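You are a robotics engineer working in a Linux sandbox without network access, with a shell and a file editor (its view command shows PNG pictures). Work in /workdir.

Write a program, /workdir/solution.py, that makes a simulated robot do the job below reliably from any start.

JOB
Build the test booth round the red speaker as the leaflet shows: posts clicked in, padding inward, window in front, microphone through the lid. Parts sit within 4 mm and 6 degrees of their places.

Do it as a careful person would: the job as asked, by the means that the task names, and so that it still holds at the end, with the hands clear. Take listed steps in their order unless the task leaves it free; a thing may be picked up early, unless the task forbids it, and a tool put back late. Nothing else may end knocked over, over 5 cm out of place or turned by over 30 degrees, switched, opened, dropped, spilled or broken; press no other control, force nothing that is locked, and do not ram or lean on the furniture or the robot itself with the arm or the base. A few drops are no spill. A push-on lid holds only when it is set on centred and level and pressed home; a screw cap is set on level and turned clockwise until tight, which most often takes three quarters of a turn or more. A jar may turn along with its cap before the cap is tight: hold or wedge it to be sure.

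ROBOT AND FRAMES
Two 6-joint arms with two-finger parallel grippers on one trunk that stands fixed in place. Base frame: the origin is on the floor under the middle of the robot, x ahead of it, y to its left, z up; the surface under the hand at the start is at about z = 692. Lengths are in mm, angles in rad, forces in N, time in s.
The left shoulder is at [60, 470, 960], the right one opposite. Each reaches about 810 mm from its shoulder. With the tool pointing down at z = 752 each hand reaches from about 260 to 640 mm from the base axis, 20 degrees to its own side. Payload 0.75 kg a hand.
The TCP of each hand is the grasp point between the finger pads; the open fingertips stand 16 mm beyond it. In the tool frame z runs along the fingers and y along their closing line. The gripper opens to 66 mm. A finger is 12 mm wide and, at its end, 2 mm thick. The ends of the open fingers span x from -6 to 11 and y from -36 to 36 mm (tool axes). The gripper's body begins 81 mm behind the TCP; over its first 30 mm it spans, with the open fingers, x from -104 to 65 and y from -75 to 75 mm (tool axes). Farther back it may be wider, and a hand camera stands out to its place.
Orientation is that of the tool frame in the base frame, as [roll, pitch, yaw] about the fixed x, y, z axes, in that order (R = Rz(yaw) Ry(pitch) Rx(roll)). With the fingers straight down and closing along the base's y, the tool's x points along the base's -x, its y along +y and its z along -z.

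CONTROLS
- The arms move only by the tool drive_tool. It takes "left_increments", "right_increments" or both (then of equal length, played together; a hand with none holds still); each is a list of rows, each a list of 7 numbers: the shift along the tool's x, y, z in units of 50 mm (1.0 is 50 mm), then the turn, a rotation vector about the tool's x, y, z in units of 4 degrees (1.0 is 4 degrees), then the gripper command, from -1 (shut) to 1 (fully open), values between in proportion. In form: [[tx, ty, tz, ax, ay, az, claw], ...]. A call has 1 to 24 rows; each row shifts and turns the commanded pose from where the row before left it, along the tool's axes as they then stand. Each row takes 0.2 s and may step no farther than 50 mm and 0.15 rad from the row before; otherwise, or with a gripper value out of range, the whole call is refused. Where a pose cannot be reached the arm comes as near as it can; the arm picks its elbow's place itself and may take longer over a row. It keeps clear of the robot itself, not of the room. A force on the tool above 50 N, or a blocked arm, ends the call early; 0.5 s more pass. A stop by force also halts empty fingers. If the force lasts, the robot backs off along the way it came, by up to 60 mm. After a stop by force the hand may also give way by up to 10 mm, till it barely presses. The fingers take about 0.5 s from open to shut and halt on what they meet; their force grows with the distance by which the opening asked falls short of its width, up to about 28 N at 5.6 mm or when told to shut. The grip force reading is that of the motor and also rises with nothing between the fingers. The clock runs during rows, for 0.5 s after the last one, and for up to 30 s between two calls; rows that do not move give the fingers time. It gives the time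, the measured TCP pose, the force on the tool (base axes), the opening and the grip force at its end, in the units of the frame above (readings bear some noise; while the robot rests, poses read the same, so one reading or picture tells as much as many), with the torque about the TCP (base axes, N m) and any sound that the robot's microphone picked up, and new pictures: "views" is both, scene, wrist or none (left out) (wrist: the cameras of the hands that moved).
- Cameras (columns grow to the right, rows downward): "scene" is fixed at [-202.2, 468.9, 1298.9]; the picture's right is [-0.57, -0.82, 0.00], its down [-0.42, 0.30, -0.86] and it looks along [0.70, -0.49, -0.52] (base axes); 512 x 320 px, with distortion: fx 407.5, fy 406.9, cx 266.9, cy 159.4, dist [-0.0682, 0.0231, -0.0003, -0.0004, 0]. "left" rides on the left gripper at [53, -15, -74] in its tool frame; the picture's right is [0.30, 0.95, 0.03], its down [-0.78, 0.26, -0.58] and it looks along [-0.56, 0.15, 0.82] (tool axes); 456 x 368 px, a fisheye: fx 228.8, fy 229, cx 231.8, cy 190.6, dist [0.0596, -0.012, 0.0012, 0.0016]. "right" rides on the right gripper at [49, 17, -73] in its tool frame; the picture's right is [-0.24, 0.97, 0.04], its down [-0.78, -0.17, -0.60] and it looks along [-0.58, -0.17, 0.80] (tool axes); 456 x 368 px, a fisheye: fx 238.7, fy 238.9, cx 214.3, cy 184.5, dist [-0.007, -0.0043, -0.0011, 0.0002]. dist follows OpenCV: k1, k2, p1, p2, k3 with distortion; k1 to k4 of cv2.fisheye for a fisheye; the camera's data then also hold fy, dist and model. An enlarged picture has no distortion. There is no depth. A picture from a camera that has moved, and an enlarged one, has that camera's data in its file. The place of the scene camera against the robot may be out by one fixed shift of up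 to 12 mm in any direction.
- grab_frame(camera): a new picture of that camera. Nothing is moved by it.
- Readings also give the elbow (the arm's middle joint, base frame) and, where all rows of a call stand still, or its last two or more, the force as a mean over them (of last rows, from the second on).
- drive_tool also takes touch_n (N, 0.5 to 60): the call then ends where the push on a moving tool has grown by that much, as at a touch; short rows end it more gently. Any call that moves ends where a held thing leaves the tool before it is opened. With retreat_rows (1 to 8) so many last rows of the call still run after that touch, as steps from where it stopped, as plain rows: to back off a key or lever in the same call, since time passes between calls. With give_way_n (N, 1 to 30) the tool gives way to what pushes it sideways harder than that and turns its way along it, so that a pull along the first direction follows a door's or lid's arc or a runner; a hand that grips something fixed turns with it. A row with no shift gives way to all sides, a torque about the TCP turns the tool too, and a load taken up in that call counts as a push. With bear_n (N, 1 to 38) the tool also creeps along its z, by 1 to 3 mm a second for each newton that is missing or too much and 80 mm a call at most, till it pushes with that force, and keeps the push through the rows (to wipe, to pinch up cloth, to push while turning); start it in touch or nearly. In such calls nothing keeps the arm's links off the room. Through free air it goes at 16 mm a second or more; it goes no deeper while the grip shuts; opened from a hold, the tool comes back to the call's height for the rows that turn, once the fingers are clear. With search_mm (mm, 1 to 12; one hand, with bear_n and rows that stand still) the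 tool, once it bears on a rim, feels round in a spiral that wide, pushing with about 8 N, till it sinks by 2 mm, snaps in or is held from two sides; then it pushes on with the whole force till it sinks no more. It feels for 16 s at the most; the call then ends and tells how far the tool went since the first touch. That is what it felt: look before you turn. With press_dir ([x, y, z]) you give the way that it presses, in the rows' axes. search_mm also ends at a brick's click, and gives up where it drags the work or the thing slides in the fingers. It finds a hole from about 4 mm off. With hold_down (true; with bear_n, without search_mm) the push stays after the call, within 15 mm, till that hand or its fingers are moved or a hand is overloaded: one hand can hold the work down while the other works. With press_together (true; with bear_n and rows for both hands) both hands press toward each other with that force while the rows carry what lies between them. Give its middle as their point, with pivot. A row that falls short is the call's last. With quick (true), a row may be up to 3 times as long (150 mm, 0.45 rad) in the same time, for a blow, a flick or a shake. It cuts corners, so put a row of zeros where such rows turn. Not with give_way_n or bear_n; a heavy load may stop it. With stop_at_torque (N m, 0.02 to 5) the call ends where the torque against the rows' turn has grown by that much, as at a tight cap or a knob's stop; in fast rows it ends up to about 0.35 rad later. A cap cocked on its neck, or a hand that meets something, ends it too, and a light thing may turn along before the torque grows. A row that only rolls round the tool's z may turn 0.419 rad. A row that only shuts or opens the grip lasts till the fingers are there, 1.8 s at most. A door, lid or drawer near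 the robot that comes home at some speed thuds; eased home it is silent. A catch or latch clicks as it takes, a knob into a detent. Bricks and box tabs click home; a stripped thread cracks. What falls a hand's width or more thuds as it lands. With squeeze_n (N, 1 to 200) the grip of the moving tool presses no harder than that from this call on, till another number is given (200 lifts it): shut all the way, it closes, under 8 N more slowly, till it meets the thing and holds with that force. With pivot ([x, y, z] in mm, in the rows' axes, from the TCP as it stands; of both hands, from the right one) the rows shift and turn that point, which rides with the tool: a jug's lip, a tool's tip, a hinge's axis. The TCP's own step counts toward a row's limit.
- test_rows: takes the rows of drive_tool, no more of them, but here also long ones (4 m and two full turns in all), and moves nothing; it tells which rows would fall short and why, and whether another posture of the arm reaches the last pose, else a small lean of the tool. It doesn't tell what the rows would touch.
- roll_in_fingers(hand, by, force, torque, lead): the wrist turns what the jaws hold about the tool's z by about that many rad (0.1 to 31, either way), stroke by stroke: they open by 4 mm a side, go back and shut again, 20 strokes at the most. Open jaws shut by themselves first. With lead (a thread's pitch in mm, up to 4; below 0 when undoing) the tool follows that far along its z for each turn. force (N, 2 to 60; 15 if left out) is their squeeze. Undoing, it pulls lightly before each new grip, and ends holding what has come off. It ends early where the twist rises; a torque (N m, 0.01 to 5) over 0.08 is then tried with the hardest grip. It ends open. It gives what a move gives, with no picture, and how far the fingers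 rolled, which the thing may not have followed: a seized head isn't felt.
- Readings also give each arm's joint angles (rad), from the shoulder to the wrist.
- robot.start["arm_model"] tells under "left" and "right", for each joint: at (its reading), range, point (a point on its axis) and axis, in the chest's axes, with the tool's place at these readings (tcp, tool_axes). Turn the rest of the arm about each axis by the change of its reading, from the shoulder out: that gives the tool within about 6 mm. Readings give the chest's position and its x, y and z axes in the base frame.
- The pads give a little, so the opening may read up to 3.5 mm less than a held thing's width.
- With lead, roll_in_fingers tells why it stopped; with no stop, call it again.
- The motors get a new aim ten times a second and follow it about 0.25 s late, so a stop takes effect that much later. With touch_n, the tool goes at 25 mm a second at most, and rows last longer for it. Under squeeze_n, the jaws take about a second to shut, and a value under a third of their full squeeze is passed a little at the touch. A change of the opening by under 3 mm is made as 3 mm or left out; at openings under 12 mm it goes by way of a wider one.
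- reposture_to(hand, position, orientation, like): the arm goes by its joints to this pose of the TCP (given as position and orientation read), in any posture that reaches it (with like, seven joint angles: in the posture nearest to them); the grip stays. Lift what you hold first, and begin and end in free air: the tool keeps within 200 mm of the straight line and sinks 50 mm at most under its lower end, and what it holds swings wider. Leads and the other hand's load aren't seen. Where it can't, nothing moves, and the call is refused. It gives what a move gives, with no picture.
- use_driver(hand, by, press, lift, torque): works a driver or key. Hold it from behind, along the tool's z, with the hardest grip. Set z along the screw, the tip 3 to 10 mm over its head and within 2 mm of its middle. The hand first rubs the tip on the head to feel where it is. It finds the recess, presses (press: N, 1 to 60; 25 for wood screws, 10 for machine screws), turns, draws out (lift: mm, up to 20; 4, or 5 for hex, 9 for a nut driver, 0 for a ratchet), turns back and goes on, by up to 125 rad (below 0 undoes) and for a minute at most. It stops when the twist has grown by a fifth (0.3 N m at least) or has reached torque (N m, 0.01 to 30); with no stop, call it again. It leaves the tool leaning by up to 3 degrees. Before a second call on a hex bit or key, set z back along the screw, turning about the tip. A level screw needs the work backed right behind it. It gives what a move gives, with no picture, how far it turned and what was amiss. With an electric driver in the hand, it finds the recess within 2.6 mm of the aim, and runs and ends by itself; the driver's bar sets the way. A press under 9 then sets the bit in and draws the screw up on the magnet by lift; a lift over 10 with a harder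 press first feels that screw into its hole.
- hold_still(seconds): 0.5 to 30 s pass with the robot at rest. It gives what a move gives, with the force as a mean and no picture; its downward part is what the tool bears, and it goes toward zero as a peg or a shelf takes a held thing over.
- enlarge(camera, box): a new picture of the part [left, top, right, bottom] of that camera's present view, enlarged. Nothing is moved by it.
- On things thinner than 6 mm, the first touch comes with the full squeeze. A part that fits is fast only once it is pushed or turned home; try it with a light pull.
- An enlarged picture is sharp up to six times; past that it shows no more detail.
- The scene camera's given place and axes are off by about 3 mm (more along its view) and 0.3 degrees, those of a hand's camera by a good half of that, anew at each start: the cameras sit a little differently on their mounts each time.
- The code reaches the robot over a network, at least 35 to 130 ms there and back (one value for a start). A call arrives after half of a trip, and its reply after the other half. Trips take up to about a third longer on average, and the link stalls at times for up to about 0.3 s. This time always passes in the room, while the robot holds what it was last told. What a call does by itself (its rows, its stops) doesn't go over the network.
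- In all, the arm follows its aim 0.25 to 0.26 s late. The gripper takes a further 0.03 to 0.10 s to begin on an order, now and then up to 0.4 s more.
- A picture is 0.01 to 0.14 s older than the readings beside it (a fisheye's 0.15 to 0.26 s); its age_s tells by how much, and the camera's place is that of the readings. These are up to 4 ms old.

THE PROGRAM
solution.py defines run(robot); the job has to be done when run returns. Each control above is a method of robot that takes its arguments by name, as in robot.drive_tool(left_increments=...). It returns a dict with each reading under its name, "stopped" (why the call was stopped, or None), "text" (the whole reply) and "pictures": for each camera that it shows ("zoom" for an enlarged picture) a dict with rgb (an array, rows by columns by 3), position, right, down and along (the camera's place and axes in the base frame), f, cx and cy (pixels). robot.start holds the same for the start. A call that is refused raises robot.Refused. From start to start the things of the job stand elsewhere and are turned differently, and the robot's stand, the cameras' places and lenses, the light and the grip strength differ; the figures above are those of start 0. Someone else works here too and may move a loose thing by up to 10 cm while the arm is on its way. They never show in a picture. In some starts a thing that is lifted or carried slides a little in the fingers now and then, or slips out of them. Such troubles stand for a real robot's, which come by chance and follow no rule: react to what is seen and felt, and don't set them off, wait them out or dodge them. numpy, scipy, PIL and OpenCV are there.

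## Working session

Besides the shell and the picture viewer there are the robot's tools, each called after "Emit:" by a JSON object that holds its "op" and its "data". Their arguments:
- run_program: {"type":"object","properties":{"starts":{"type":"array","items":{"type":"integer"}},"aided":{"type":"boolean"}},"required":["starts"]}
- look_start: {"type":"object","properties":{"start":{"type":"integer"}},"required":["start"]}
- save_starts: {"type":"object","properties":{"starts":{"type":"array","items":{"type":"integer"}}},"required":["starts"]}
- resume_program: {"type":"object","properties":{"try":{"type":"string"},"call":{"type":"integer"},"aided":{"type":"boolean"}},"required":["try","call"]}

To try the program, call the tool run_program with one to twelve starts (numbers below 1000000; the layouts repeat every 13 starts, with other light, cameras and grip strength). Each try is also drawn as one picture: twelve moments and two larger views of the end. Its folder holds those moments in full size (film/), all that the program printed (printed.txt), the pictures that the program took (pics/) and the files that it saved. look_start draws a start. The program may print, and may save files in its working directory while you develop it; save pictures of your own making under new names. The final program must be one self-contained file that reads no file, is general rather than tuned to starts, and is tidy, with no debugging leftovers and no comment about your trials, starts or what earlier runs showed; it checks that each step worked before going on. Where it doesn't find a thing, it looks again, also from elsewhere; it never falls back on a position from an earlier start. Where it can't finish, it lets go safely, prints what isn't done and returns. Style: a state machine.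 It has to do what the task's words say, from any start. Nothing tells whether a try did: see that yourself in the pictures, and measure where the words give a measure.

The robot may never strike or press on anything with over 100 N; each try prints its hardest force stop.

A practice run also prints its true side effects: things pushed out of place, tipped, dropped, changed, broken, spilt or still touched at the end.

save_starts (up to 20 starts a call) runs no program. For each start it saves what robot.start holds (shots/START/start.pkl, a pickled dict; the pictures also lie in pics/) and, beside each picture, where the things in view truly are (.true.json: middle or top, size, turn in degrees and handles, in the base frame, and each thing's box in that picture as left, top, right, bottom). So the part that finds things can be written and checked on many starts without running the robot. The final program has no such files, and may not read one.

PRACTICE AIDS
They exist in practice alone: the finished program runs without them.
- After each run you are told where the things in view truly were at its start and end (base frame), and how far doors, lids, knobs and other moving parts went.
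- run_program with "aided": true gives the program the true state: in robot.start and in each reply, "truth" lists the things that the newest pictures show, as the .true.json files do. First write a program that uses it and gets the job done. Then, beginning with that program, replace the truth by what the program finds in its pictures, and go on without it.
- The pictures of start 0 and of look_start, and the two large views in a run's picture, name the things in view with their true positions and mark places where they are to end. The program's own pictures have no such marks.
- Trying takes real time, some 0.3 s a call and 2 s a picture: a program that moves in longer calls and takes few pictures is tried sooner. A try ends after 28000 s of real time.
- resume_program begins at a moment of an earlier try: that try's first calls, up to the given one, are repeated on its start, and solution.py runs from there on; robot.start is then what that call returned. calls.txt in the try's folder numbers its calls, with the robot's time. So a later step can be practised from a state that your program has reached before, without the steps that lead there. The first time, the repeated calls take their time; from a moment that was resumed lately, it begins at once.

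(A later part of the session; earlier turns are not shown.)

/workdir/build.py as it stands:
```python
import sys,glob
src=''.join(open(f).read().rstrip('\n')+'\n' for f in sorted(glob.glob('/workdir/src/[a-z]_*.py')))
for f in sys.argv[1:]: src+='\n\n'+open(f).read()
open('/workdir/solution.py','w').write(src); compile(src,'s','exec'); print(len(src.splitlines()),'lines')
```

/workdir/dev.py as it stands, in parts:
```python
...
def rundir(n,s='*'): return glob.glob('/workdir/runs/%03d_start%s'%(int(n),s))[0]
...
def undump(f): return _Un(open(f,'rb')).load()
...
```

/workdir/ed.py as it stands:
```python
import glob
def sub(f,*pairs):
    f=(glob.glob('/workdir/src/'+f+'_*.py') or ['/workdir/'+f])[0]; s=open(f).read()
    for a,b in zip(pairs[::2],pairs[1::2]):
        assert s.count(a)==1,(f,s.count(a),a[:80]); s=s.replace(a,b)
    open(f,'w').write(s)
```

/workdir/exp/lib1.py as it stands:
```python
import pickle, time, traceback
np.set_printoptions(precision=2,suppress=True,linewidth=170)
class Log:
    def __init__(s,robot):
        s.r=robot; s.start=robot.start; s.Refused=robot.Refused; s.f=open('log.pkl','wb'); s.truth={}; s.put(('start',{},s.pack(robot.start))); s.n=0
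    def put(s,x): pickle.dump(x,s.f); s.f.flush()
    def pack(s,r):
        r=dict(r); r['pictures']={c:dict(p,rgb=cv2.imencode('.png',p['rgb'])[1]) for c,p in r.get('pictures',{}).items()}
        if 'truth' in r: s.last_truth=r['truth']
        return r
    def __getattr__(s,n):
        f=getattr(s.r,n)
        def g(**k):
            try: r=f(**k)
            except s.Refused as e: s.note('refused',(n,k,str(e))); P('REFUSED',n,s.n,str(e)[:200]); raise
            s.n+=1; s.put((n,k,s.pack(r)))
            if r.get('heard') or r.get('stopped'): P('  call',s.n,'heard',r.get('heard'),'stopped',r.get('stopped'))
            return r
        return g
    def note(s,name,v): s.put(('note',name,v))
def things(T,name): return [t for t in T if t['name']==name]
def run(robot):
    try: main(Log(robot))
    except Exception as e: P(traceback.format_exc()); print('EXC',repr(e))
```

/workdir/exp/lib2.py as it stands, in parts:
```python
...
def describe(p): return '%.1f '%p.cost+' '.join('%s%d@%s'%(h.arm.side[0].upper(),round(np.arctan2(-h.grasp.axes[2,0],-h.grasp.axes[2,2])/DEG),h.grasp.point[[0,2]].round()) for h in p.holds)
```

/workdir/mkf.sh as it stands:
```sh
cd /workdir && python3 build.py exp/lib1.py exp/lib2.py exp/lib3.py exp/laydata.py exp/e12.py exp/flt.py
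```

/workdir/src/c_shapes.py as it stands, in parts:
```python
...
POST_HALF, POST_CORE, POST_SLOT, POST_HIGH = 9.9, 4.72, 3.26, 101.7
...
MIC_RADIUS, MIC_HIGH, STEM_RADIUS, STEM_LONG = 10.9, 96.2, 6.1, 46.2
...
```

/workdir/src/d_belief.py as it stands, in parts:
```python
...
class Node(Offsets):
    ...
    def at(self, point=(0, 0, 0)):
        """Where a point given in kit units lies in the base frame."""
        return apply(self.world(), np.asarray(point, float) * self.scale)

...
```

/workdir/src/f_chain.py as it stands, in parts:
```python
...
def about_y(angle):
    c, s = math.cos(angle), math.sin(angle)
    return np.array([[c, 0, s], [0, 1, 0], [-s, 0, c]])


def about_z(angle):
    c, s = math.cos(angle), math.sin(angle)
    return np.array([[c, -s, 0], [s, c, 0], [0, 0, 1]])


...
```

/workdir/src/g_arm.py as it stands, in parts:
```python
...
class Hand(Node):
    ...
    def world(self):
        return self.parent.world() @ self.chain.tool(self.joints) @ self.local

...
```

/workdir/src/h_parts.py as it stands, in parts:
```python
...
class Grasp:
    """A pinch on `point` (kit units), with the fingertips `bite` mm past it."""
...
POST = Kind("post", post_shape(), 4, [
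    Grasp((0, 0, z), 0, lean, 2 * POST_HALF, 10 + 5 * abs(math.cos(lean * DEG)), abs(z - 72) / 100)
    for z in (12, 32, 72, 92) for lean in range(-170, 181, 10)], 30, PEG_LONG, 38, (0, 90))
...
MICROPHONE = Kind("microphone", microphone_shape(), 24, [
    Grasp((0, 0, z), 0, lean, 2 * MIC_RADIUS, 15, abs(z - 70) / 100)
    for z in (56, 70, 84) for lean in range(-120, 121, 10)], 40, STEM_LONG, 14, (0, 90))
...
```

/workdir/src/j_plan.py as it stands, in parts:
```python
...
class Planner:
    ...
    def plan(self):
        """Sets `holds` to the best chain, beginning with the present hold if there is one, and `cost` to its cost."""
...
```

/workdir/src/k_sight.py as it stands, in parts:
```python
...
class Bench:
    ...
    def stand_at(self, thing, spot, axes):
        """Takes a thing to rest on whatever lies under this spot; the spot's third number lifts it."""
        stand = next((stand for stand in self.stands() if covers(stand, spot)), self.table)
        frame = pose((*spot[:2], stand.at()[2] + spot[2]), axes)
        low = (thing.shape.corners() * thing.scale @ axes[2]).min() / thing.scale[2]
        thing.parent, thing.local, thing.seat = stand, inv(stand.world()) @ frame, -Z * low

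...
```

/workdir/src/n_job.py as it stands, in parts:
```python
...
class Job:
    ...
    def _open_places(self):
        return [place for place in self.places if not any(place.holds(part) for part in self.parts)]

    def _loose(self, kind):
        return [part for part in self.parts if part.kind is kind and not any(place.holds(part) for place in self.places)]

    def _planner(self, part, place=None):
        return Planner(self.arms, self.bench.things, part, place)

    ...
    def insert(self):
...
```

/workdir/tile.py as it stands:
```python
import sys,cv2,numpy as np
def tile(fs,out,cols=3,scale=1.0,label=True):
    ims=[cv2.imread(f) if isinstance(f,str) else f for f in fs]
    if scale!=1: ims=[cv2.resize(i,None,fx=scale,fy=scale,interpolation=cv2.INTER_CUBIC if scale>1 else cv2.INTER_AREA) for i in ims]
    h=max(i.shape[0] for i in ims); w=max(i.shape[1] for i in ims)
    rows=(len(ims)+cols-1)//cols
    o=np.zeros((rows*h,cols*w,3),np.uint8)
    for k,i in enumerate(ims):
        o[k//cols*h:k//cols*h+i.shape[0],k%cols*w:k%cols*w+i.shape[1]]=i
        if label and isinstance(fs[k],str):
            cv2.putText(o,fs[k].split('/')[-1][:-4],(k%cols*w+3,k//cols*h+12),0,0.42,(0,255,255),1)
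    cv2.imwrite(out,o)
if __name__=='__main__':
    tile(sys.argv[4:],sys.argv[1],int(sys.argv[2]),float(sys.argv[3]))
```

Emit:
{"op": "run_program", "data": {"starts": [91,92,93,95,86,87,89]}}

```text
start 91: the program ran to its end; ended at 1148 s after 813 calls; force stops 0; side effects: none; picture: runs/024_start91/film.png
truly, at the start (base frame, mm): booth base middle [424.0, -31.0, 704.0], turned -170.0 degrees; sample block middle [378.0, -322.0, 706.0], turned 102.0 degrees; red speaker middle [362.0, -248.0, 722.0], turned 171.0 degrees; clear window middle [304.0, 230.0, 743.0], turned 102.0 degrees; padded wall middle [355.0, 241.0, 743.0], turned -78.0 degrees; padded wall middle [412.0, 253.0, 743.0], turned -78.0 degrees; padded wall middle [470.0, 266.0, 743.0], turned -78.0 degrees; booth lid middle [495.0, -302.0, 716.0], turned -159.0 degrees; measuring microphone middle [383.0, -389.0, 745.0], turned 94.0 degrees; corner post middle [327.0, 121.0, 759.0], turned 109.0 degrees; corner post middle [385.0, 133.0, 759.0], turned 102.0 degrees; corner post middle [443.0, 146.0, 759.0], turned -169.0 degrees; corner post middle [500.0, 158.0, 759.0], turned 102.0 degrees; wall rack middle [400.0, 205.0, 705.0], turned -78.0 degrees; lid board middle [462.0, -308.0, 709.0], turned -78.0 degrees; test booth leaflet middle [691.0, -40.0, 813.0], turned -79.0 degrees
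truly, at the end (base frame, mm): booth base middle [424.0, -31.0, 704.0], turned -170.0 degrees; clear window middle [413.0, 27.0, 762.0], turned 10.0 degrees; padded wall middle [372.0, -41.0, 762.0], turned 100.0 degrees; padded wall middle [476.0, -22.0, 762.0], turned -80.0 degrees; padded wall middle [434.0, -83.0, 762.0], turned -170.0 degrees; booth lid middle [423.0, -31.0, 821.0], turned 100.0 degrees; measuring microphone middle [424.0, -31.0, 840.0], turned 55.0 degrees; corner post middle [492.0, -78.0, 757.0], turned -171.0 degrees; corner post middle [355.0, 16.0, 757.0], turned -80.0 degrees; corner post middle [471.0, 37.0, 757.0], turned 100.0 degrees; corner post middle [376.0, -99.0, 757.0], turned 10.0 degrees
survey 102 cpu 12 19 [-2.  2.] [-0.06 -0.46] []
faults ['tamp', ('lift', 'microphone', 1, 48)]
Setback: injected drop
The booth is built.
cpu 111

start 92: the program ran to its end; ended at 1078 s after 803 calls; force stops 0; side effects: none; picture: runs/024_start92/film.png
truly, at the start (base frame, mm): booth base middle [413.0, -289.0, 722.0], turned -42.0 degrees; sample block middle [222.0, -485.0, 724.0], turned 82.0 degrees; red speaker middle [245.0, -400.0, 740.0], turned -152.0 degrees; clear window middle [376.0, 39.0, 760.0], turned 80.0 degrees; padded wall middle [429.0, 30.0, 760.0], turned -100.0 degrees; padded wall middle [489.0, 19.0, 760.0], turned -100.0 degrees; padded wall middle [549.0, 9.0, 760.0], turned -100.0 degrees; booth lid middle [341.0, -538.0, 734.0], turned 88.0 degrees; measuring microphone middle [221.0, -559.0, 762.0], turned 124.0 degrees; corner post middle [357.0, -74.0, 776.0], turned 80.0 degrees; corner post middle [417.0, -85.0, 776.0], turned 80.0 degrees; corner post middle [476.0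, -95.0, 776.0], turned 80.0 degrees; corner post middle [536.0, -105.0, 776.0], turned 80.0 degrees; test booth leaflet middle [657.0, -331.0, 832.0], turned -102.0 degrees; lid board middle [304.0, -513.0, 727.0], turned -106.0 degrees; wall rack middle [459.0, -22.0, 722.0], turned -100.0 degrees
truly, at the end (base frame, mm): booth base middle [413.0, -289.0, 722.0], turned -42.0 degrees; sample block middle [413.0, -289.0, 735.0], turned 138.0 degrees; red speaker middle [412.0, -289.0, 764.0], turned 129.0 degrees; clear window middle [373.0, -334.0, 779.0], turned -42.0 degrees; padded wall middle [372.0, -253.0, 779.0], turned 48.0 degrees; padded wall middle [453.0, -326.0, 779.0], turned -132.0 degrees; padded wall middle [449.0, -248.0, 779.0], turned -42.0 degrees; booth lid middle [413.0, -290.0, 837.0], turned 138.0 degrees; measuring microphone middle [413.0, -290.0, 855.0], turned -118.0 degrees; corner post middle [408.0, -204.0, 774.0], turned 48.0 degrees; corner post middle [499.0, -285.0, 774.0], turned 48.0 degrees; corner post middle [417.0, -375.0, 774.0], turned 48.0 degrees; corner post middle [327.0, -294.0, 774.0], turned 138.0 degrees; lid board middle [304.0, -513.0, 727.0], turned -106.0 degrees
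survey 106 cpu 12 19 [ 1. -2.] [-0.08 -0.03] []
faults [('lift', 'post', 1, 38), ('lift', 'padded wall', 1, 46)]
Setback: injected drop
Setback: the post does not show in the hand
Setback: injected drop
The booth is built.
cpu 114

start 93: the program ran to its end; ended at 1208 s after 858 calls; force stops 0; side effects: none; picture: runs/024_start93/film.png
truly, at the start (base frame, mm): booth base middle [494.0, -63.0, 717.0], turned 12.0 degrees; sample block middle [438.0, -337.0, 719.0], turned -71.0 degrees; red speaker middle [428.0, -237.0, 735.0], turned 76.0 degrees; clear window middle [376.0, 260.0, 756.0], turned 97.0 degrees; padded wall middle [429.0, 267.0, 756.0], turned -83.0 degrees; padded wall middle [490.0, 274.0, 756.0], turned -83.0 degrees; padded wall middle [550.0, 282.0, 756.0], turned -83.0 degrees; booth lid middle [585.0, -298.0, 729.0], turned 104.0 degrees; measuring microphone middle [442.0, -414.0, 758.0], turned 76.0 degrees; corner post middle [390.0, 145.0, 772.0], turned 97.0 degrees; corner post middle [451.0, 153.0, 772.0], turned -180.0 degrees; corner post middle [511.0, 160.0, 772.0], turned 98.0 degrees; corner post middle [572.0, 168.0, 772.0], turned 97.0 degrees; wall rack middle [473.0, 226.0, 717.0], turned -83.0 degrees; lid board middle [530.0, -302.0, 722.0], turned -78.0 degrees
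truly, at the end (base frame, mm): booth base middle [471.0, -73.0, 717.0], turned 2.0 degrees; sample block middle [472.0, -73.0, 731.0], turned 2.0 degrees; red speaker middle [472.0, -74.0, 760.0], turned 0.0 degrees; clear window middle [474.0, -134.0, 775.0], turned 2.0 degrees; padded wall middle [416.0, -76.0, 775.0], turned 92.0 degrees; padded wall middle [469.0, -18.0, 775.0], turned 2.0 degrees; padded wall middle [527.0, -71.0, 775.0], turned -88.0 degrees; booth lid middle [472.0, -73.0, 835.0], turned 92.0 degrees; measuring microphone middle [472.0, -72.0, 853.0], turned 45.0 degrees; corner post middle [534.0, -132.0, 770.0], turned 92.0 degrees; corner post middle [530.0, -10.0, 770.0], turned -178.0 degrees; corner post middle [408.0, -14.0, 770.0], turned 92.0 degrees; corner post middle [412.0, -136.0, 770.0], turned 2.0 degrees
survey 96 cpu 12 19 [3. 1.] [-0.24  0.05] []
faults ['tamp', ('lift', 'window', 1, 46)]
Setback: injected drop
The booth is built.
cpu 136

start 95: the program ran to its end; ended at 400 s after 252 calls; force stops 0; side effects: none; picture: runs/024_start95/film.png
truly, at the start (base frame, mm): booth base middle [421.0, -214.0, 755.0], turned -7.0 degrees; sample block middle [393.0, -476.0, 758.0], turned -115.0 degrees; red speaker middle [405.0, -379.0, 775.0], turned 132.0 degrees; clear window middle [339.0, 114.0, 797.0], turned 97.0 degrees; padded wall middle [398.0, 122.0, 797.0], turned -83.0 degrees; padded wall middle [465.0, 130.0, 797.0], turned -83.0 degrees; padded wall middle [532.0, 139.0, 797.0], turned -83.0 degrees; booth lid middle [561.0, -496.0, 768.0], turned 141.0 degrees; measuring microphone middle [409.0, -559.0, 799.0], turned 33.0 degrees; corner post middle [355.0, -12.0,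 814.0], turned 104.0 degrees; corner post middle [422.0, -4.0, 814.0], turned 97.0 degrees; corner post middle [489.0, 5.0, 814.0], turned 97.0 degrees; corner post middle [556.0, 13.0, 814.0], turned -85.0 degrees; wall rack middle [447.0, 77.0, 756.0], turned -83.0 degrees
truly, at the end (base frame, mm): booth base middle [421.0, -215.0, 755.0], turned -7.0 degrees; sample block middle [416.0, -377.0, 806.0], turned 4.0 degrees; red speaker middle [405.0, -379.0, 775.0], turned 132.0 degrees; clear window middle [339.0, 114.0, 797.0], turned 97.0 degrees; padded wall middle [398.0, 122.0, 797.0], turned -83.0 degrees; padded wall middle [465.0, 130.0, 797.0], turned -83.0 degrees; padded wall middle [532.0, 139.0, 797.0], turned -83.0 degrees; booth lid middle [561.0, -496.0, 768.0], turned 141.0 degrees; measuring microphone middle [409.0, -559.0, 799.0], turned 33.0 degrees; corner post middle [355.0, -12.0, 814.0], turned 104.0 degrees; corner post middle [422.0, -4.0, 814.0], turned 97.0 degrees; corner post middle [489.0, 5.0, 814.0], turned 97.0 degrees; corner post middle [556.0, 13.0, 814.0], turned -85.0 degrees; lid board middle [496.0, -481.0, 760.0], turned -98.0 degrees
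survey 95 cpu 12 19 [ 3. -2.] [-0.13  0.32] []
faults [('carry', 'sample block', 1), ('carry', 'post', 2)]
Setback: injected drop
Setback: the sample block is not where it was
Setback: the fingers missed the sample block
Setback: the fingers missed the sample block
Setback: there is no way to bring the sample block to its place
Setback: there is no way to bring the sample block to its place
Setback: there is no way to bring the sample block to its place
Not done: sample block, speaker, post, post, post, post, padded wall, padded wall, padded wall, window, lid, microphone.
cpu 28

start 86: the program ran to its end; ended at 1082 s after 750 calls; force stops 0; side effects: none; picture: runs/024_start86/film.png
truly, at the start (base frame, mm): booth base middle [323.0, 27.0, 701.0], turned 106.0 degrees; sample block middle [297.0, -234.0, 704.0], turned 98.0 degrees; red speaker middle [287.0, -159.0, 719.0], turned -108.0 degrees; clear window middle [254.0, 291.0, 740.0], turned 99.0 degrees; padded wall middle [305.0, 299.0, 740.0], turned -81.0 degrees; padded wall middle [363.0, 308.0, 740.0], turned -81.0 degrees; padded wall middle [421.0, 317.0, 740.0], turned -81.0 degrees; booth lid middle [426.0, -200.0, 713.0], turned 7.0 degrees; measuring microphone middle [330.0, -313.0, 742.0], turned 7.0 degrees; corner post middle [271.0, 181.0, 756.0], turned -169.0 degrees; corner post middle [329.0, 190.0, 756.0], turned 98.0 degrees; corner post middle [387.0, 199.0, 756.0], turned 99.0 degrees; corner post middle [445.0, 208.0, 756.0], turned -177.0 degrees; wall rack middle [348.0, 261.0, 702.0], turned -81.0 degrees; lid board middle [381.0, -227.0, 706.0], turned -82.0 degrees; test booth leaflet middle [611.0, 66.0, 810.0], turned -82.0 degrees
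truly, at the end (base frame, mm): booth base middle [322.0, 28.0, 701.0], turned 106.0 degrees; clear window middle [379.0, 44.0, 760.0], turned -74.0 degrees; padded wall middle [336.0, -24.0, 760.0], turned -164.0 degrees; padded wall middle [271.0, 14.0, 760.0], turned 106.0 degrees; padded wall middle [308.0, 79.0, 760.0], turned 16.0 degrees; booth lid middle [323.0, 28.0, 819.0], turned -74.0 degrees; measuring microphone middle [429.0, -156.0, 707.0], turned -71.0 degrees; corner post middle [250.0, 69.0, 755.0], turned -164.0 degrees; corner post middle [363.0, 100.0, 755.0], turned 106.0 degrees; corner post middle [281.0, -44.0, 755.0], turned 15.0 degrees; corner post middle [394.0, -13.0, 755.0], turned -74.0 degrees
survey 108 cpu 13 19 [ 3. -3.] [-0.21 -0.59] []
faults [('carry', 'speaker', 1), ('carry', 'microphone', 1)]
Setback: injected drop
Setback: injected drop
Setback: there is no way to bring the microphone to its place
Setback: there is no way to bring the microphone to its place
Setback: there is no way to bring the microphone to its place
Setback: there is no way to bring the microphone to its place
Setback: there is no way to bring the microphone to its place
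Setback: there is no way to bring the microphone to its place
Not done: microphone.
cpu 122

start 87: the program ran to its end; ended at 1037 s after 753 calls; force stops 0; side effects: none; picture: runs/024_start87/film.png
truly, at the start (base frame, mm): booth base middle [428.0, -227.0, 730.0], turned 170.0 degrees; sample block middle [385.0, -501.0, 733.0], turned -97.0 degrees; red speaker middle [392.0, -418.0, 748.0], turned -160.0 degrees; clear window middle [272.0, 34.0, 769.0], turned 105.0 degrees; padded wall middle [324.0, 48.0, 768.0], turned -75.0 degrees; padded wall middle [383.0, 64.0, 768.0], turned -75.0 degrees; padded wall middle [443.0, 80.0, 768.0], turned -75.0 degrees; booth lid middle [510.0, -537.0, 742.0], turned -22.0 degrees; measuring microphone middle [345.0, -594.0, 770.0], turned 153.0 degrees; corner post middle [302.0, -78.0, 784.0], turned 105.0 degrees; corner post middle [361.0, -62.0, 784.0], turned 105.0 degrees; corner post middle [421.0, -46.0, 784.0], turned -163.0 degrees; corner post middle [480.0, -30.0, 784.0], turned 21.0 degrees; wall rack middle [374.0, 13.0, 731.0], turned -75.0 degrees; test booth leaflet middle [674.0, -184.0, 840.0], turned -82.0 degrees; lid board middle [471.0, -520.0, 735.0], turned -99.0 degrees
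truly, at the end (base frame, mm): booth base middle [428.0, -227.0, 730.0], turned 170.0 degrees; red speaker middle [429.0, -227.0, 773.0], turned -18.0 degrees; clear window middle [440.0, -166.0, 787.0], turned 170.0 degrees; padded wall middle [374.0, -218.0, 787.0], turned 80.0 degrees; padded wall middle [482.0, -238.0, 787.0], turned -100.0 degrees; padded wall middle [419.0, -282.0, 787.0], turned 170.0 degrees; booth lid middle [429.0, -226.0, 846.0], turned 80.0 degrees; measuring microphone middle [429.0, -227.0, 864.0], turned -54.0 degrees; corner post middle [478.0, -298.0, 782.0], turned -100.0 degrees; corner post middle [379.0, -156.0, 782.0], turned -100.0 degrees; corner post middle [357.0, -276.0, 782.0], turned 170.0 degrees; corner post middle [500.0, -178.0, 782.0], turned -10.0 degrees; lid board middle [471.0, -520.0, 735.0], turned -99.0 degrees
survey 92 cpu 12 19 [-2. -6.] [-0.12 -0.3 ] ['microphone 5 -0']
faults [('lift', 'post', 2, 22), ('lift', 'padded wall', 2, 25), ('lift', 'microphone', 1, 25), ('carry', 'lid', 1)]
Setback: injected drop
Setback: injected drop
Setback: injected drop
Setback: injected drop
The booth is built.
cpu 100

start 89: the program ran to its end; ended at 1304 s after 900 calls; force stops 0; side effects: booth left was pushed out of place; picture: runs/024_start89/film.png
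truly, at the start (base frame, mm): booth base middle [482.0, -227.0, 783.0], turned -84.0 degrees; sample block middle [393.0, -487.0, 785.0], turned 100.0 degrees; red speaker middle [389.0, -402.0, 802.0], turned -38.0 degrees; clear window middle [424.0, 91.0, 824.0], turned 90.0 degrees; padded wall middle [477.0, 91.0, 824.0], turned -90.0 degrees; padded wall middle [537.0, 90.0, 824.0], turned -90.0 degrees; padded wall middle [597.0, 90.0, 824.0], turned -90.0 degrees; booth lid middle [514.0, -480.0, 795.0], turned 85.0 degrees; measuring microphone middle [365.0, -594.0, 826.0], turned 105.0 degrees; corner post middle [423.0, -23.0, 841.0], turned 96.0 degrees; corner post middle [483.0, -23.0, 841.0], turned -97.0 degrees; corner post middle [543.0, -23.0, 841.0], turned 90.0 degrees; corner post middle [603.0, -23.0, 841.0], turned 90.0 degrees; wall rack middle [515.0, 45.0, 784.0], turned -90.0 degrees; lid board middle [472.0, -505.0, 788.0], turned -90.0 degrees
truly, at the end (base frame, mm): booth base middle [555.0, -30.0, 783.0], turned -111.0 degrees; sample block middle [555.0, -29.0, 797.0], turned 69.0 degrees; red speaker middle [557.0, -21.0, 829.0], turned 21.0 degrees; clear window middle [500.0, -8.0, 844.0], turned 69.0 degrees; padded wall middle [606.0, -49.0, 844.0], turned -111.0 degrees; padded wall middle [576.0, 20.0, 844.0], turned -21.0 degrees; padded wall middle [536.0, -81.0, 844.0], turned 159.0 degrees; booth lid middle [556.0, -30.0, 907.0], turned 69.0 degrees; measuring microphone middle [557.0, -30.0, 926.0], turned -118.0 degrees; corner post middle [632.0, 5.0, 839.0], turned 69.0 degrees; corner post middle [590.0, -108.0, 839.0], turned 159.0 degrees; corner post middle [520.0, 47.0, 839.0], turned 69.0 degrees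; corner post middle [478.0, -65.0, 839.0], turned 69.0 degrees; lid board middle [472.0, -505.0, 788.0], turned -90.0 degrees
survey 108 cpu 12 19 [10.  1.] [-0.14  0.07] []
faults [('moved', 'speaker', 1, 'self'), ('moved', 'post', 1, 'parent'), ('moved', 'post', 3, 'base'), ('moved', 'lid', 1, 'self')]
Setback: the speaker is not where it was
Setback: the post is not where it was
Setback: the post is not where it was
Setback: the base is not where it was
Setback: the lid is not where it was
The booth is built.
cpu 150
```

```bash
cd /workdir && python3 sm.py 24; grep -n -E "^==|SETBACK|INJ" runs/024_start89/dbg.txt | cut -c1-100
```

```text
86 L8: blo#108 R10@8 e0.6/1 | spe#152 R0@32 | !!injected drop 172  | spe#183 R0@32 e2.1/1 | pos#218 L10@72 * e0.5/0 | pos#264 L0@72 * e0.5/0 | pos#312 L0@72 * e0.2/0 | pos#359 L0@72 * e0.6/1 | wal#405 L10@85 e1.1/1 | wal#454 L0@84 e1.1/1 | wal#505 L0@84 e1.3/0 | win#554 L0@72 e1.4/0 | lid#604 R0@25 e1.2/0 | mic#648 R10@70 | ?call 668 heard thud stopped None | !!injected drop 669  | !!there is no way to bring the microphone to its place 687 | !!there is no way to bring the microphone to its place 697 | !!there is no way to bring the microphone to its place 709 | !!there is no way to bring the microphone to its place 719 | !!there is no way to bring the microphone to its place 729 | !!there is no way to bring the microphone to its place 739
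87 L9: blo#92 R0@6 e0.8/0 | spe#137 R0@32 e2.0/0 | pos#178 R0@72 * e0.7/0 | pos#226 R0@72 | !!injected drop 243  slid-23.3 * e0.7/0 | pos#289 R0@72 * e0.2/0 | pos#337 R10@72 * e0.3/1 | wal#383 R40@88 e0.8/1 | wal#433 R20@86 | !!injected drop 452  | wal#466 R20@86 e0.7/0 | wal#513 R10@85 e0.5/1 | win#562 R0@72 e1.2/1 | lid#612 R0@25 | ?call 629 heard thud stopped None | !!injected drop 630  | lid#640 R0@25 e0.3/0 | mic#683 R0@70 | !!injected drop 702  slid-24.7 e0.7/0
89 L11: blo#108 R10@8 e0.7/1 | spe#150 R0@32 | !!the speaker is not where it was 154  | spe#172 R0@32 e1.7/1 | shift rack post right [-26. 2.] -6 now [-24. 9.] -3 | pos#238 R60@72 | !!the post is not where it was 242  | pos#264 R60@72 * e0.3/0 | pos#307 R40@72 | !!the post is not where it was 312  | pos#333 L60@72 | !!the base is not where it was 357  * e0.2/0 | pos#408 L20@72 * e0.0/0 | pos#464 L20@92 R70@32 * e0.1/0 | wal#530 L40@88 R50@89 e1.3/0 | wal#598 L50@89 R40@88 e1.1/1 | wal#666 L40@88 e1.4/0 | win#716 L60@78 R30@76 e2.5/1 | lid#786 R30@25 | !!the lid is not where it was 791  | lid#808 R30@25 e0.8/0 | mic#849 R40@70 e1.7/0
91 L0: blo#102 R10@8 e1.1/0 | spe#143 R10@32 e2.0/0 | pos#192 L20@72 e2.4/1 * t14T | pos#273 L10@72 e1.2/1 * t14T | pos#337 L0@72 e1.1/0 * t14T | pos#399 R30@72 e1.7/0 * t14T | wal#466 L30@88 e1.6/0 | wal#513 L10@85 e1.4/1 | wal#563 L60@90 R0@84 e1.4/1 | win#633 L10@73 e1.1/0 | lid#683 R10@25 e0.5/0 | mic#728 R10@84 | !!injected drop 748  | mic#762 R10@84 e0.4/0
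92 L1: blo#106 R30@10 e0.5/0 | spe#188 R-10@32 e0.5/1 | pos#226 R0@72 | !!injected drop 246  slid-26.7 | !!the post does not show in the hand 283  slid-7.3 * e0.7/0 | pos#340 R0@72 * e0.5/0 | pos#385 R0@72 * e0.3/0 | pos#431 R10@72 * e0.4/0 | wal#478 R10@85 | !!injected drop 499  | wal#512 R10@85 e1.1/0 | wal#561 R40@88 e1.5/0 | wal#610 R20@86 e0.6/1 | win#658 R10@73 e1.0/0 | lid#706 R0@25 e0.9/0 | mic#752 R-10@84 e1.6/0
93 L2: blo#96 R10@8 e0.8/0 | spe#137 R10@32 e1.9/0 | pos#175 L30@72 e0.6/1 t14F * t22T | pos#240 L50@92 e1.5/0 t14F * t22T | pos#303 R50@92 e1.0/2 t14F * t22T | pos#386 L10@72 e1.7/0 t14F t22F * t30T | shift base post right [-26. -7.] -8 now [-23. -10.] -9 | wal#481 L30@88 e1.9/1 | wal#532 L30@88 e3.5/1 e2.9/0 | wal#586 L60@90 R30@88 e2.1/1 | win#659 L60@78 R0@72 | !!injected drop 679  | win#694 L60@78 R0@72 e0.6/1 | lid#764 R10@25 e1.3/0 | mic#807 R10@84 e1.1/1
95 L4: blo#95 R10@8 | !!injected drop 115  | blo#151 R10@8 | !!the sample block is not where it was 154  | blo#165 R10@8 | !!the fingers missed the sample block 177  | blo#192 R30@10 | !!the fingers missed the sample block 204  | !!there is no way to bring the sample block to its pla 219 | !!there is no way to bring the sample block to its pla 230 | !!there is no way to bring the sample block to its pla 240
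70:== sample block [ 0.  0. -5.] call 108 2.5 R10@[0. 8.] [-9.27 -0.49]
91:== speaker [0.  0.  9.8] call 150 0.0 R0@[ 0. 32.] [-9.33 -0.97]
92:  INJECTED MOVE speaker
94:SETBACK the speaker is not where it was 154
99:== speaker [0.  0.  9.8] call 172 0.0 R0@[ 0. 32.] [-9.28 -1.06]
115:== shift rack post right [-26.   2.] -6
131:== post [ 66.1 -66.1   0.7] call 238 1.7 R60@[ 0. 72.] [-9.21 -1.41]
132:  INJECTED MOVE rack
134:SETBACK the post is not where it was 242
139:== post [ 66.1 -66.1   0.7] call 264 1.7 R60@[ 0. 72.] [-9.17 -1.04]
161:== post [66.1 66.1  0.7] call 307 0.7 R40@[ 0. 72.] [-9.17 -0.9 ]
162:  INJECTED MOVE base
164:SETBACK the post is not where it was 312
169:== post [-66.1  66.1   0.7] call 333 1.6 L60@[ 0. 72.] [-9.22 -0.83]
176:SETBACK the base is not where it was 357
197:== post [-66.1 -66.1   0.7] call 408 0.3 L20@[ 0. 72.] [-9.22 -0.82]
226:== post [66.1 66.1  0.7] call 464 6.6 L20@[ 0. 92.] R70@[ 0. 32.] [-9.28 -0.8 ]
253:== padded wall [ 0.  66.1  0. ] call 530 7.7 L40@[42. 88.] R50@[ 0. 89.] [-9.25 -0.83]
284:== padded wall [66.1 -0.   0. ] call 598 5.8 L50@[42. 89.] R40@[ 0. 88.] [-9.26 -0.76]
315:== padded wall [-66.1   0.    0. ] call 666 1.2 L40@[ 0. 88.] [-9.19 -0.75]
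342:== window [  0.  -66.1   0. ] call 716 5.2 L60@[-42.  78.] R30@[ 0. 76.] [-9.19 -0.8 ]
373:== lid [ 0.   0.  96.3] call 786 0.6 R30@[ 0. 25.] [-9.21 -0.77]
374:  INJECTED MOVE lid
376:SETBACK the lid is not where it was 791
381:== lid [ 0.   0.  96.3] call 808 0.6 R30@[ 0. 25.] [-9.22 -0.9 ]
403:== microphone [ 0.   0.  86.6] call 849 0.8 R40@[ 0. 70.] [-9.26 -1.15]
```

```bash
cd /workdir && sed -n 161,182p runs/024_start89/dbg.txt | cut -c1-140; awk '/call 226 /{f=1} /call 340 /{f=0} f' runs/024_start92/dbg.txt | cut -c1-130 | grep -v -E "push|press|base"; awk '/call 106 /{f=1} /call 188 /{f=0} f' runs/024_start92/dbg.txt | cut -c1-130 | grep -v -E "push|base"; rm -f v/a.png; python3 tile.py v/a.png 3 0.8 runs/024_start89/film/*0[3-8]*.png; ls runs/024_start89/film
```

```text
== post [66.1 66.1  0.7] call 307 0.7 R40@[ 0. 72.] [-9.17 -0.9 ]
  INJECTED MOVE base
  fit 85 FAILED post 0.44/198 all 0.31 chi 12  [ 8.1  6.2 -0.1] [ 0.  -0.   0.4] call 312
SETBACK the post is not where it was 312
  fit 86 FAILED rack 0.06/138 all 0.18 chi 5  [ 2.9 -0.5  0.1] [-0.   0.  -0.2] call 325
  seek 87 found seek rack 0.93/162 all 0.91 chi 14 [527. 194. 795.] 0 0.6s call 327
  fit 88 ok rack 1.00/115 all 0.93 chi 3  [ 0.6 -0.8  0.1] [-0.   0.   0.3] call 330
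  fit 89 ok post 0.91/249 all 0.91 chi 2  [-0.5  0.2 -0. ] [ 0.   0.  -0.5] call 333
== post [-66.1  66.1   0.7] call 333 1.6 L60@[ 0. 72.] [-9.22 -0.83]
  fit 90 ok post 0.87/165 all 0.81 chi 8  [-0.1  1.4  0.3] [ 0.  -0.  -0.6] call 337
  fit 91 ok post 0.97/161 all 0.85 chi 3  [ 0.  -0.2 -0. ] [-0.  -0.  -0.2] call 340
   grasp [-0.07  0.49  0.  ]
  fit 92 ok post 0.94/124 all 0.94 chi 4 HELD [-0.2 -0.4  0. ] [-0.3 -0.9 -0.7] call 350
 then 1.1 L60@[ 0. 72.]
  fit 93 FAILED base 0.07/204 all 0.06 chi 2  [-0.2  0.1  0.1] [ 0.  0. -0.] call 357
SETBACK the base is not where it was 357
  fit 94 FAILED base 0.02/173 all 0.01 chi 0  [0.1 0.3 0. ] [ 0.   0.  -0.1] call 368
  seek 95 found seek base 0.94/80 all 0.84 chi 2 [565. -28. 793.] -111 0.6s call 373
  fit 96 ok base 0.94/225 all 0.86 chi 2  [ 0.1 -0.1 -0.1] [ 0. -0.  0.] call 375
  fit 97 ok post 0.93/276 all 0.93 chi 2 HELD [-0.   0.1 -0. ] [0.  0.8 0. ] call 381
 then 1.3 L60@[ 0. 72.]
  fit 98 ok base 0.92/198 all 0.74 chi 2  [0.  0.1 0. ] [0. 0. 0.] call 388
== post [-66.1  66.1   0.7] call 226 0.0 R0@[ 0. 72.] [-8.27 -6.14]
  fit 75 ok post 0.84/204 all 0.88 chi 9  [-0.4  0.2 -0.3] [0.2 0.1 0.4] call 231
  fit 76 ok post 0.92/214 all 0.94 chi 2  [ 0.1  0.1 -0. ] [0. 0. 0.] call 234
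   grasp [ 0.04 -0.55  0.83]
  fit 77 ok post 0.96/185 all 0.96 chi 8 HELD [0.3 1.  0.5] [ 1.2 -0.5 -0.5] call 244
  INJECTED DROP [358.08 -76.56 840.19]
SETBACK injected drop 246
  fit 78 ok post 0.62/272 all 0.62 chi 4 HELD [-0.7 -0.2  0.4] [-0.2  0.4 -0.1] call 262
 then 0.0 R0@[ 0. 72.]
  fit 80 ok post 0.83/394 all 0.83 chi 9 HELD [  3.    0.7 -26.7] [ 0.4 -2.1  0.2] call 269
   seen [ 0.1  6.3 22.1  0.9  1.6  0.2] [21.99 21.69 22.49 22.19]
   peck (0, 0) 8.7 [ 6.1  4.4 18.5  1.  -0.4 -0.4] 12.2 [-0.5 -4.1 26.7]
   peck (0, 0) 5.2 [ 7.4  5.6 18.   1.2 -0.4 -0.6] 12.2 [-0.7 -6.  29.1]
  fit 82 FAILED post 0.39/346 all 0.39 chi 2 HELD [-1.6 -0.1 -5.8] [ 0.   0.3 -0.1] call 283
SETBACK the post does not show in the hand 283
  fit 83 ok post 0.74/420 all 0.74 chi 12 HELD [ 8.7  1.4 -7.3] [ 0.7 -5.3  0. ] call 300
 then 0.4 R0@[ 0. 72.]
  fit 85 ok post 0.95/561 all 0.95 chi 10 HELD [10.6  3.4 -0.4] [ 2.  -6.2  0. ] call 306
   seen [ 6.4 -5.7 26.7 -0.1 -5.6  0.1] [25.87 25.84 27.64 27.61]
   peck (0, 0) 8.7 [-0.3  1.4 10.5  0.1  0.1 -0. ] 12.2 [3.5 1.7 6.1]
   peck (0, 0) 5.2 [-0.5  2.9 10.5  0.5  0.1  0.1] 12.2 [ 3.4  3.7 13.3]
  fit 87 ok post 0.93/561 all 0.93 chi 14 HELD [ 0.2 -1.4  0.8] [-0.8 -0.2  0.3] call 314
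   seen [-0.   1.5 11.2 -0.2 -0.2  0.3] [11.23 11.16 11.29 11.22]
  fit 89 ok post 0.83/578 all 0.83 chi 4 HELD [-0.2 -0.1  0.1] [-0.   0.1  0. ] call 318
   seen [ 0.   0.8 28.7  0.1  0.3  0.1] [28.76 28.8  28.68 28.72]
   peck (0, 0) 8.7 [ 0.1 -0.1  8.9  0.   0.1 -0.2] 12.2 [1.1 1.1 2.6]
   peck (0, 0) 5.2 [ 0.5 -0.1  4.5  0.1  0.   0.1] 12.2 [1.7 0.5 2.7]
  fit 91 ok post 0.94/540 all 0.94 chi 2 HELD [-0.4  0.1  0.3] [ 0.   0.2 -0. ] call 326
   seen [ 0.3 -0.2  4.6  0.1  0.2  0.1] [4.6  4.64 4.54 4.57]
   down [ 0.   0.2  0.5  0.2  0.1 -0.1] [2.7 0.6 6.7]
  call 331 heard snap stopped None
  fit 93 ok post 0.97/599 all 0.97 chi 11  [ 0.5 -0.3 -0.6] [-0.1 -0.3  0.3] call 340
 final [0.73 0.42] [ 0.42 -0.24 -0.54] True
== sample block [ 0.  0. -5.] call 106 8.7 R30@[-12.  10.] [-8.13 -7.27]
  fit 43 ok sample block 0.95/127 all 0.91 chi 8  [0.1 0.2 0.6] [ 0.1 -0.2  0. ] call 110
  fit 44 ok sample block 0.92/116 all 0.88 chi 3  [ 0.2 -0.   0. ] [ 0.1 -0.   0.1] call 114
   grasp [-0.06  0.26  0.17]
  fit 45 ok sample block 0.75/164 all 0.75 chi 7 HELD [ 8.5  0.  -2.9] [ 7.3 -0.4  4.4] call 121
 then 1.8 R30@[-12.  10.]
  fit 47 ok sample block 0.84/170 all 0.84 chi 8 HELD [-2.7  0.   1.6] [-0.6  1.9 -0.6] call 127
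   seen [-2.7 -1.6 36.  -1.   1.8 -0.5] [37.77 36.84 35.19 34.26]
   peck (0, 0) 1.1 [ 1.2  2.3  3.7  0.5 -0.4 -0. ] 4.6 [-4.8 -4.4  9.5]
   peck (0, 0) -1 [ 1.2  3.1  3.6  0.7 -0.4  0. ] 4.6 [ 1.7  2.3 10. ]
  fit 49 ok sample block 0.85/114 all 0.85 chi 4 HELD [-0.2 -0.1 -0.7] [-0.1  0.3 -0.1] call 136
   seen [ 1.3  2.9  3.2  0.6 -0.2  0. ] [2.75 3.31 3.01 3.58]
  fit 51 ok sample block 0.76/151 all 0.76 chi 17 HELD [-1.7  2.6  1.7] [-0.6  0.7 -0.9] call 140
   seen [-1.7  1.4 16.8 -0.7  0.8 -0.9] [17.69 17.02 16.5  15.83]
   peck (0, 0) 1.1 [ 0.3  0.6  2.8 -0.  -0.1 -0.1] 4.6 [-6.9 -4.3  6.5]
   peck (0, 0) -1 [ 0.7  0.8  2.7  0.2 -0.3 -0.2] 4.6 [-1.1  0.7  9.8]
  fit 53 ok sample block 0.99/85 all 0.99 chi 1 HELD [ 0.  -0.  -0.5] [-0.3 -1.  -0.1] call 148
   seen [ 0.8  0.5  2.5 -0.1 -1.3 -0.2] [1.61 1.56 3.43 3.39]
  fit 55 ok sample block 0.78/152 all 0.78 chi 1 HELD [-0.2  0.1  0.6] [ 0.  1. -0.] call 152
   seen [ 1.  -0.9 17.9 -0.2  1.1 -0. ] [18.74 18.56 17.19 17.  ]
   peck (0, 0) 1.1 [ 0.9 -0.6  2.9 -0.2 -0.3 -0.3] 4.6 [-5.7 -5.8  7.7]
   peck (0, 0) -1 [ 1.   0.1  2.8  0.1 -0.5 -0.3] 4.6 [-0.6  2.1 11.3]
  fit 57 ok sample block 0.97/99 all 0.97 chi 0 HELD [ 0.1 -0.   0.1] [-0.1 -0.1  0. ] call 160
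   seen [ 1.1  0.1  3.1  0.1 -0.7 -0.2] [2.57 2.69 3.57 3.69]
  fit 59 ok sample block 0.83/149 all 0.83 chi 0 HELD [ 0.  -0.  -0.2] [-0.   0.1 -0. ] call 164
   seen [ 0.6 -2.1 16.7 -0.6  0.2 -0.1] [17.08 16.53 16.8  16.25]
   peck [0.7 0. ] 1.1 [ 0.6 -0.4  2.6 -0.1 -0.2 -0. ] 4.6 [-6.  -5.8  7.5]
   peck [0.7 0. ] -1 [ 0.7 -0.2  2.4  0.  -0.2 -0.2] 4.6 [-10.5  -5.3  11.9]
  fit 61 ok sample block 0.98/85 all 0.98 chi 1 HELD [ 0.1 -0.1 -0.5] [-0.1 -1.  -0. ] call 172
   seen [ 0.8 -0.4  2.3 -0.  -1.2 -0.2] [1.44 1.41 3.24 3.2 ]
   peck (0, 0) 1.1 [-0.6  1.1  1.5  0.2  0.2  0.2] 4.6 [-6.9 -5.2  5.9]
   peck (0, 0) -1 [-0.4  1.   1.6  0.1  0.   0.2] 4.6 [-6.5 -4.9  7.9]
  fit 63 ok sample block 1.00/85 all 1.00 chi 0 HELD [0.  0.  0.1] [-0.  -0.1 -0. ] call 181
   seen [-0.1  0.8  1.8  0.1 -0.1  0.2] [1.64 1.77 1.79 1.92]
  fit 65 ok sample block 0.99/126 all 0.99 chi 1  [ 0.  -0.4 -1.6] [-0.3 -0.   0. ] call 188
 final [0.45 0.34] [-0.11  0.4   0.18] True
00_0s.png
01_42s.png
02_93s.png
03_135s.png
04_192s.png
05_272s.png
06_455s.png
07_630s.png
08_783s.png
09_915s.png
10_1129s.png
11_1304s.png
```

View /workdir/runs/024_start89/film.png

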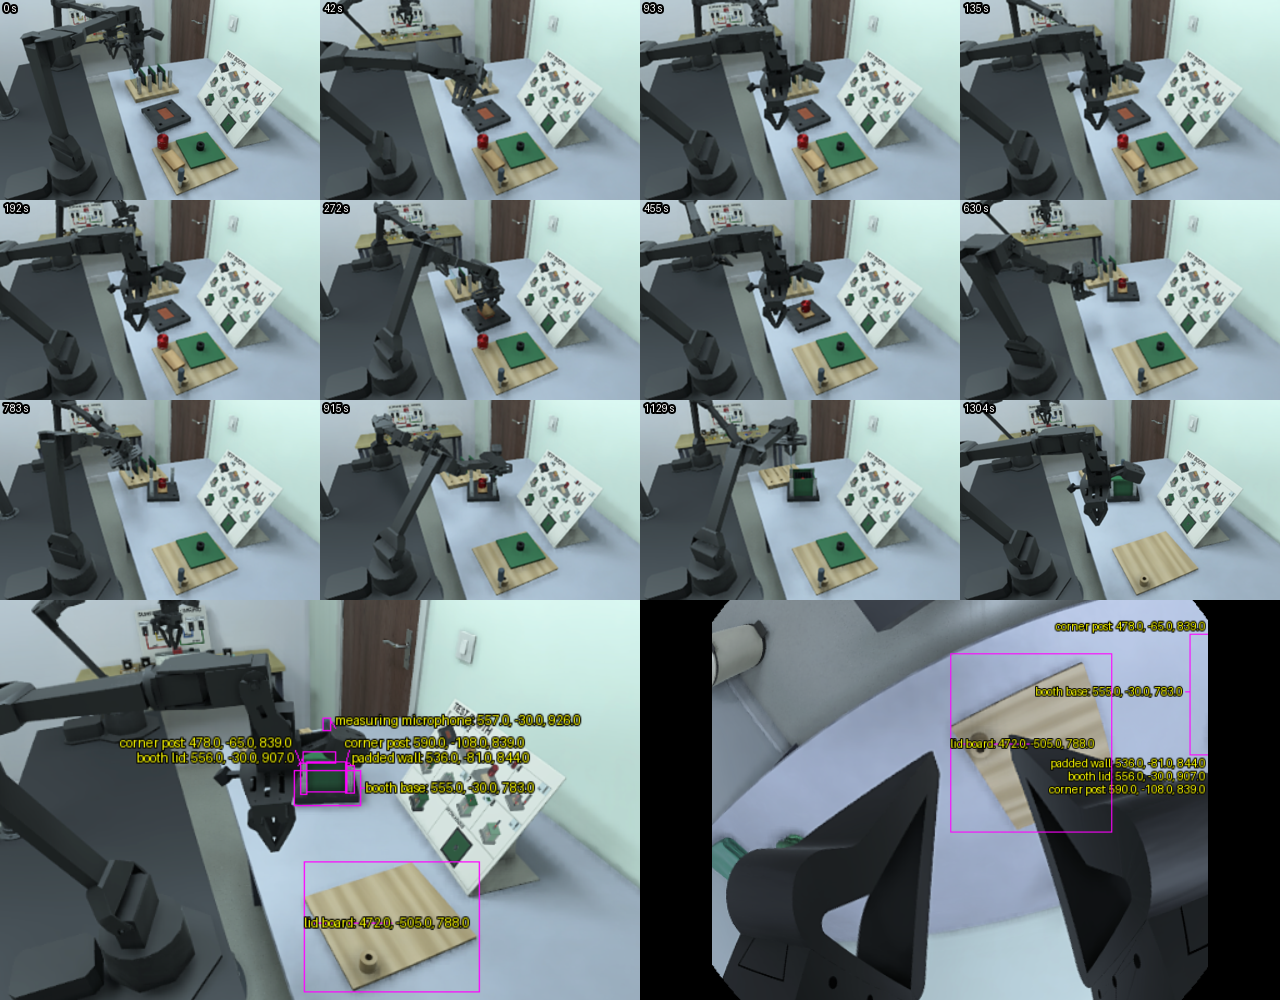

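```bash
cd /workdir && grep -h "^survey" runs/02[1-4]*/printed.txt | grep -v '\[\]$' | cut -c1-150; cat > /tmp/e.py <<'E'
import sys; sys.path.insert(0,'/workdir')
from ed import sub
sub('h','''LEANS = range(-50, 61, 10)
''','''def lying_grasps(width):
    """Shallow pinches on a rod that has fallen over."""
    return [Grasp((0, 0, z), 0, sign * lean, width, 4, 2) for z in (56, 80) for sign in (-1, 1) for lean in (40, 60, 90, 120)]


LEANS = range(-50, 61, 10)
''','for lean in range(-170, 181, 10)], 30,','for lean in range(-170, 181, 10)] + lying_grasps(2 * POST_HALF), 30,',
'for lean in range(-120, 121, 10)], 40,','for lean in range(-120, 121, 10)] + lying_grasps(2 * MIC_RADIUS), 40,')
sub('k','range(4, 26, 3)','range(4, 38, 3)')
E
python3 /tmp/e.py; cat > /tmp/q.py <<'E'
exec(open('/workdir/dev.py').read())
exec([l for l in open('/workdir/exp/lib2.py') if l.startswith('def describe')][0])
job=undump(sorted(glob.glob(rundir(24,86)+'/j*.pkl'))[-3])[0]
p=job._loose(MICROPHONE)[0]; print(p.world().round(2),p.parent.kind.name,p.parent.at())
t=time.time(); print(describe(job._planner(p,job.places[-1]).plan()),time.time()-t)
rng=np.random.default_rng(1)
for s in (91,92,93,87):
  for K,i in ((POST,3),(MICROPHONE,-2)):
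    job=undump(sorted(glob.glob(rundir(24,s)+'/j*.pkl'))[i])[0]; p=job._loose(K)[0]; pl=job._open_places()[0]; out=[]; a=p.at()
    for k in range(4):
        spot=(a+(40,-40,0))*(1,1,0) if K is MICROPHONE else (a+job.base.at())/2*(1,1,0)+(-40,45,0)
        job.bench.stand_at(p,spot,about_z(k*1.57+0.3)@about_y(np.pi/2))
        t=time.time(); out.append(describe(job._planner(p,pl).plan())+' %.0fs'%(time.time()-t))
    print(s,K.name,out)
E
timeout 570 python3 /tmp/q.py
```

```text
survey 112 cpu 14 19 [4. 1.] [0.03 0.27] ['padded wall 4 0']
survey 259 cpu 27 19 [9. 0.] [-0.17  0.18] ['post 1 3']
survey 117 cpu 13 18 [1. 4.] [ 0.12 -0.97] ['post 1 -4']
survey 92 cpu 12 19 [-2. -6.] [-0.12 -0.3 ] ['microphone 5 -0']
[[  -0.01   -0.32    0.95  387.97]
 [  -0.      0.95    0.32 -174.55]
 [  -1.      0.     -0.01  706.75]
 [   0.      0.      0.      1.  ]] board [ 382.62 -230.06  695.81]
6.2 R90@[ 0. 80.] 1.4051589965820312
91 post ['inf  0s', '8.2 L-90@[ 0. 56.] R40@[ 0. 92.] 0s', '7.4 L-90@[ 0. 56.] R40@[ 0. 92.] 1s', '4.9 L90@[ 0. 32.] R30@[ 0. 92.] 1s']
91 microphone ['inf  1s', 'inf  1s', '6.5 R90@[ 0. 80.] 1s', '6.1 R60@[ 0. 80.] 1s']
92 post ['inf  0s', 'inf  0s', '7.8 R90@[ 0. 80.] 0s', 'inf  0s']
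92 microphone ['6.0 R60@[ 0. 80.] 1s', 'inf  1s', 'inf  1s', '4.6 R50@[ 0. 70.] 1s']
93 post ['inf  0s', 'inf  0s', '8.3 R-60@[ 0. 80.] 0s', '7.4 L120@[ 0. 56.] R0@[ 0. 92.] 0s']
93 microphone ['inf  1s', 'inf  1s', '6.0 R90@[ 0. 80.] 1s', '6.0 R90@[ 0. 80.] 1s']
87 post ['inf  1s', '10.5 R-90@[ 0. 56.] L-140@[ 0. 12.] R0@[ 0. 72.] 1s', '9.4 R-90@[ 0. 80.] L-140@[ 0. 12.] R10@[ 0. 72.] 1s', '6.4 R60@[ 0. 56.] 0s']
87 microphone ['inf  1s', 'inf  1s', '6.0 R60@[ 0. 80.] 1s', '6.0 R60@[ 0. 80.] 1s']
```

```bash
cd /workdir && cat > exp/e12.py <<'E'
FAULTS={0:[('carry','post',1)],
 4:[('lift','sample block',1,33),('carry','post',2)],
 8:[('carry','microphone',1)],
 12:[('carry','padded wall',1)],
 7:['tamp',('carry','post',4)]}
E
sh mkf.sh
```

```text
2654 lines
```

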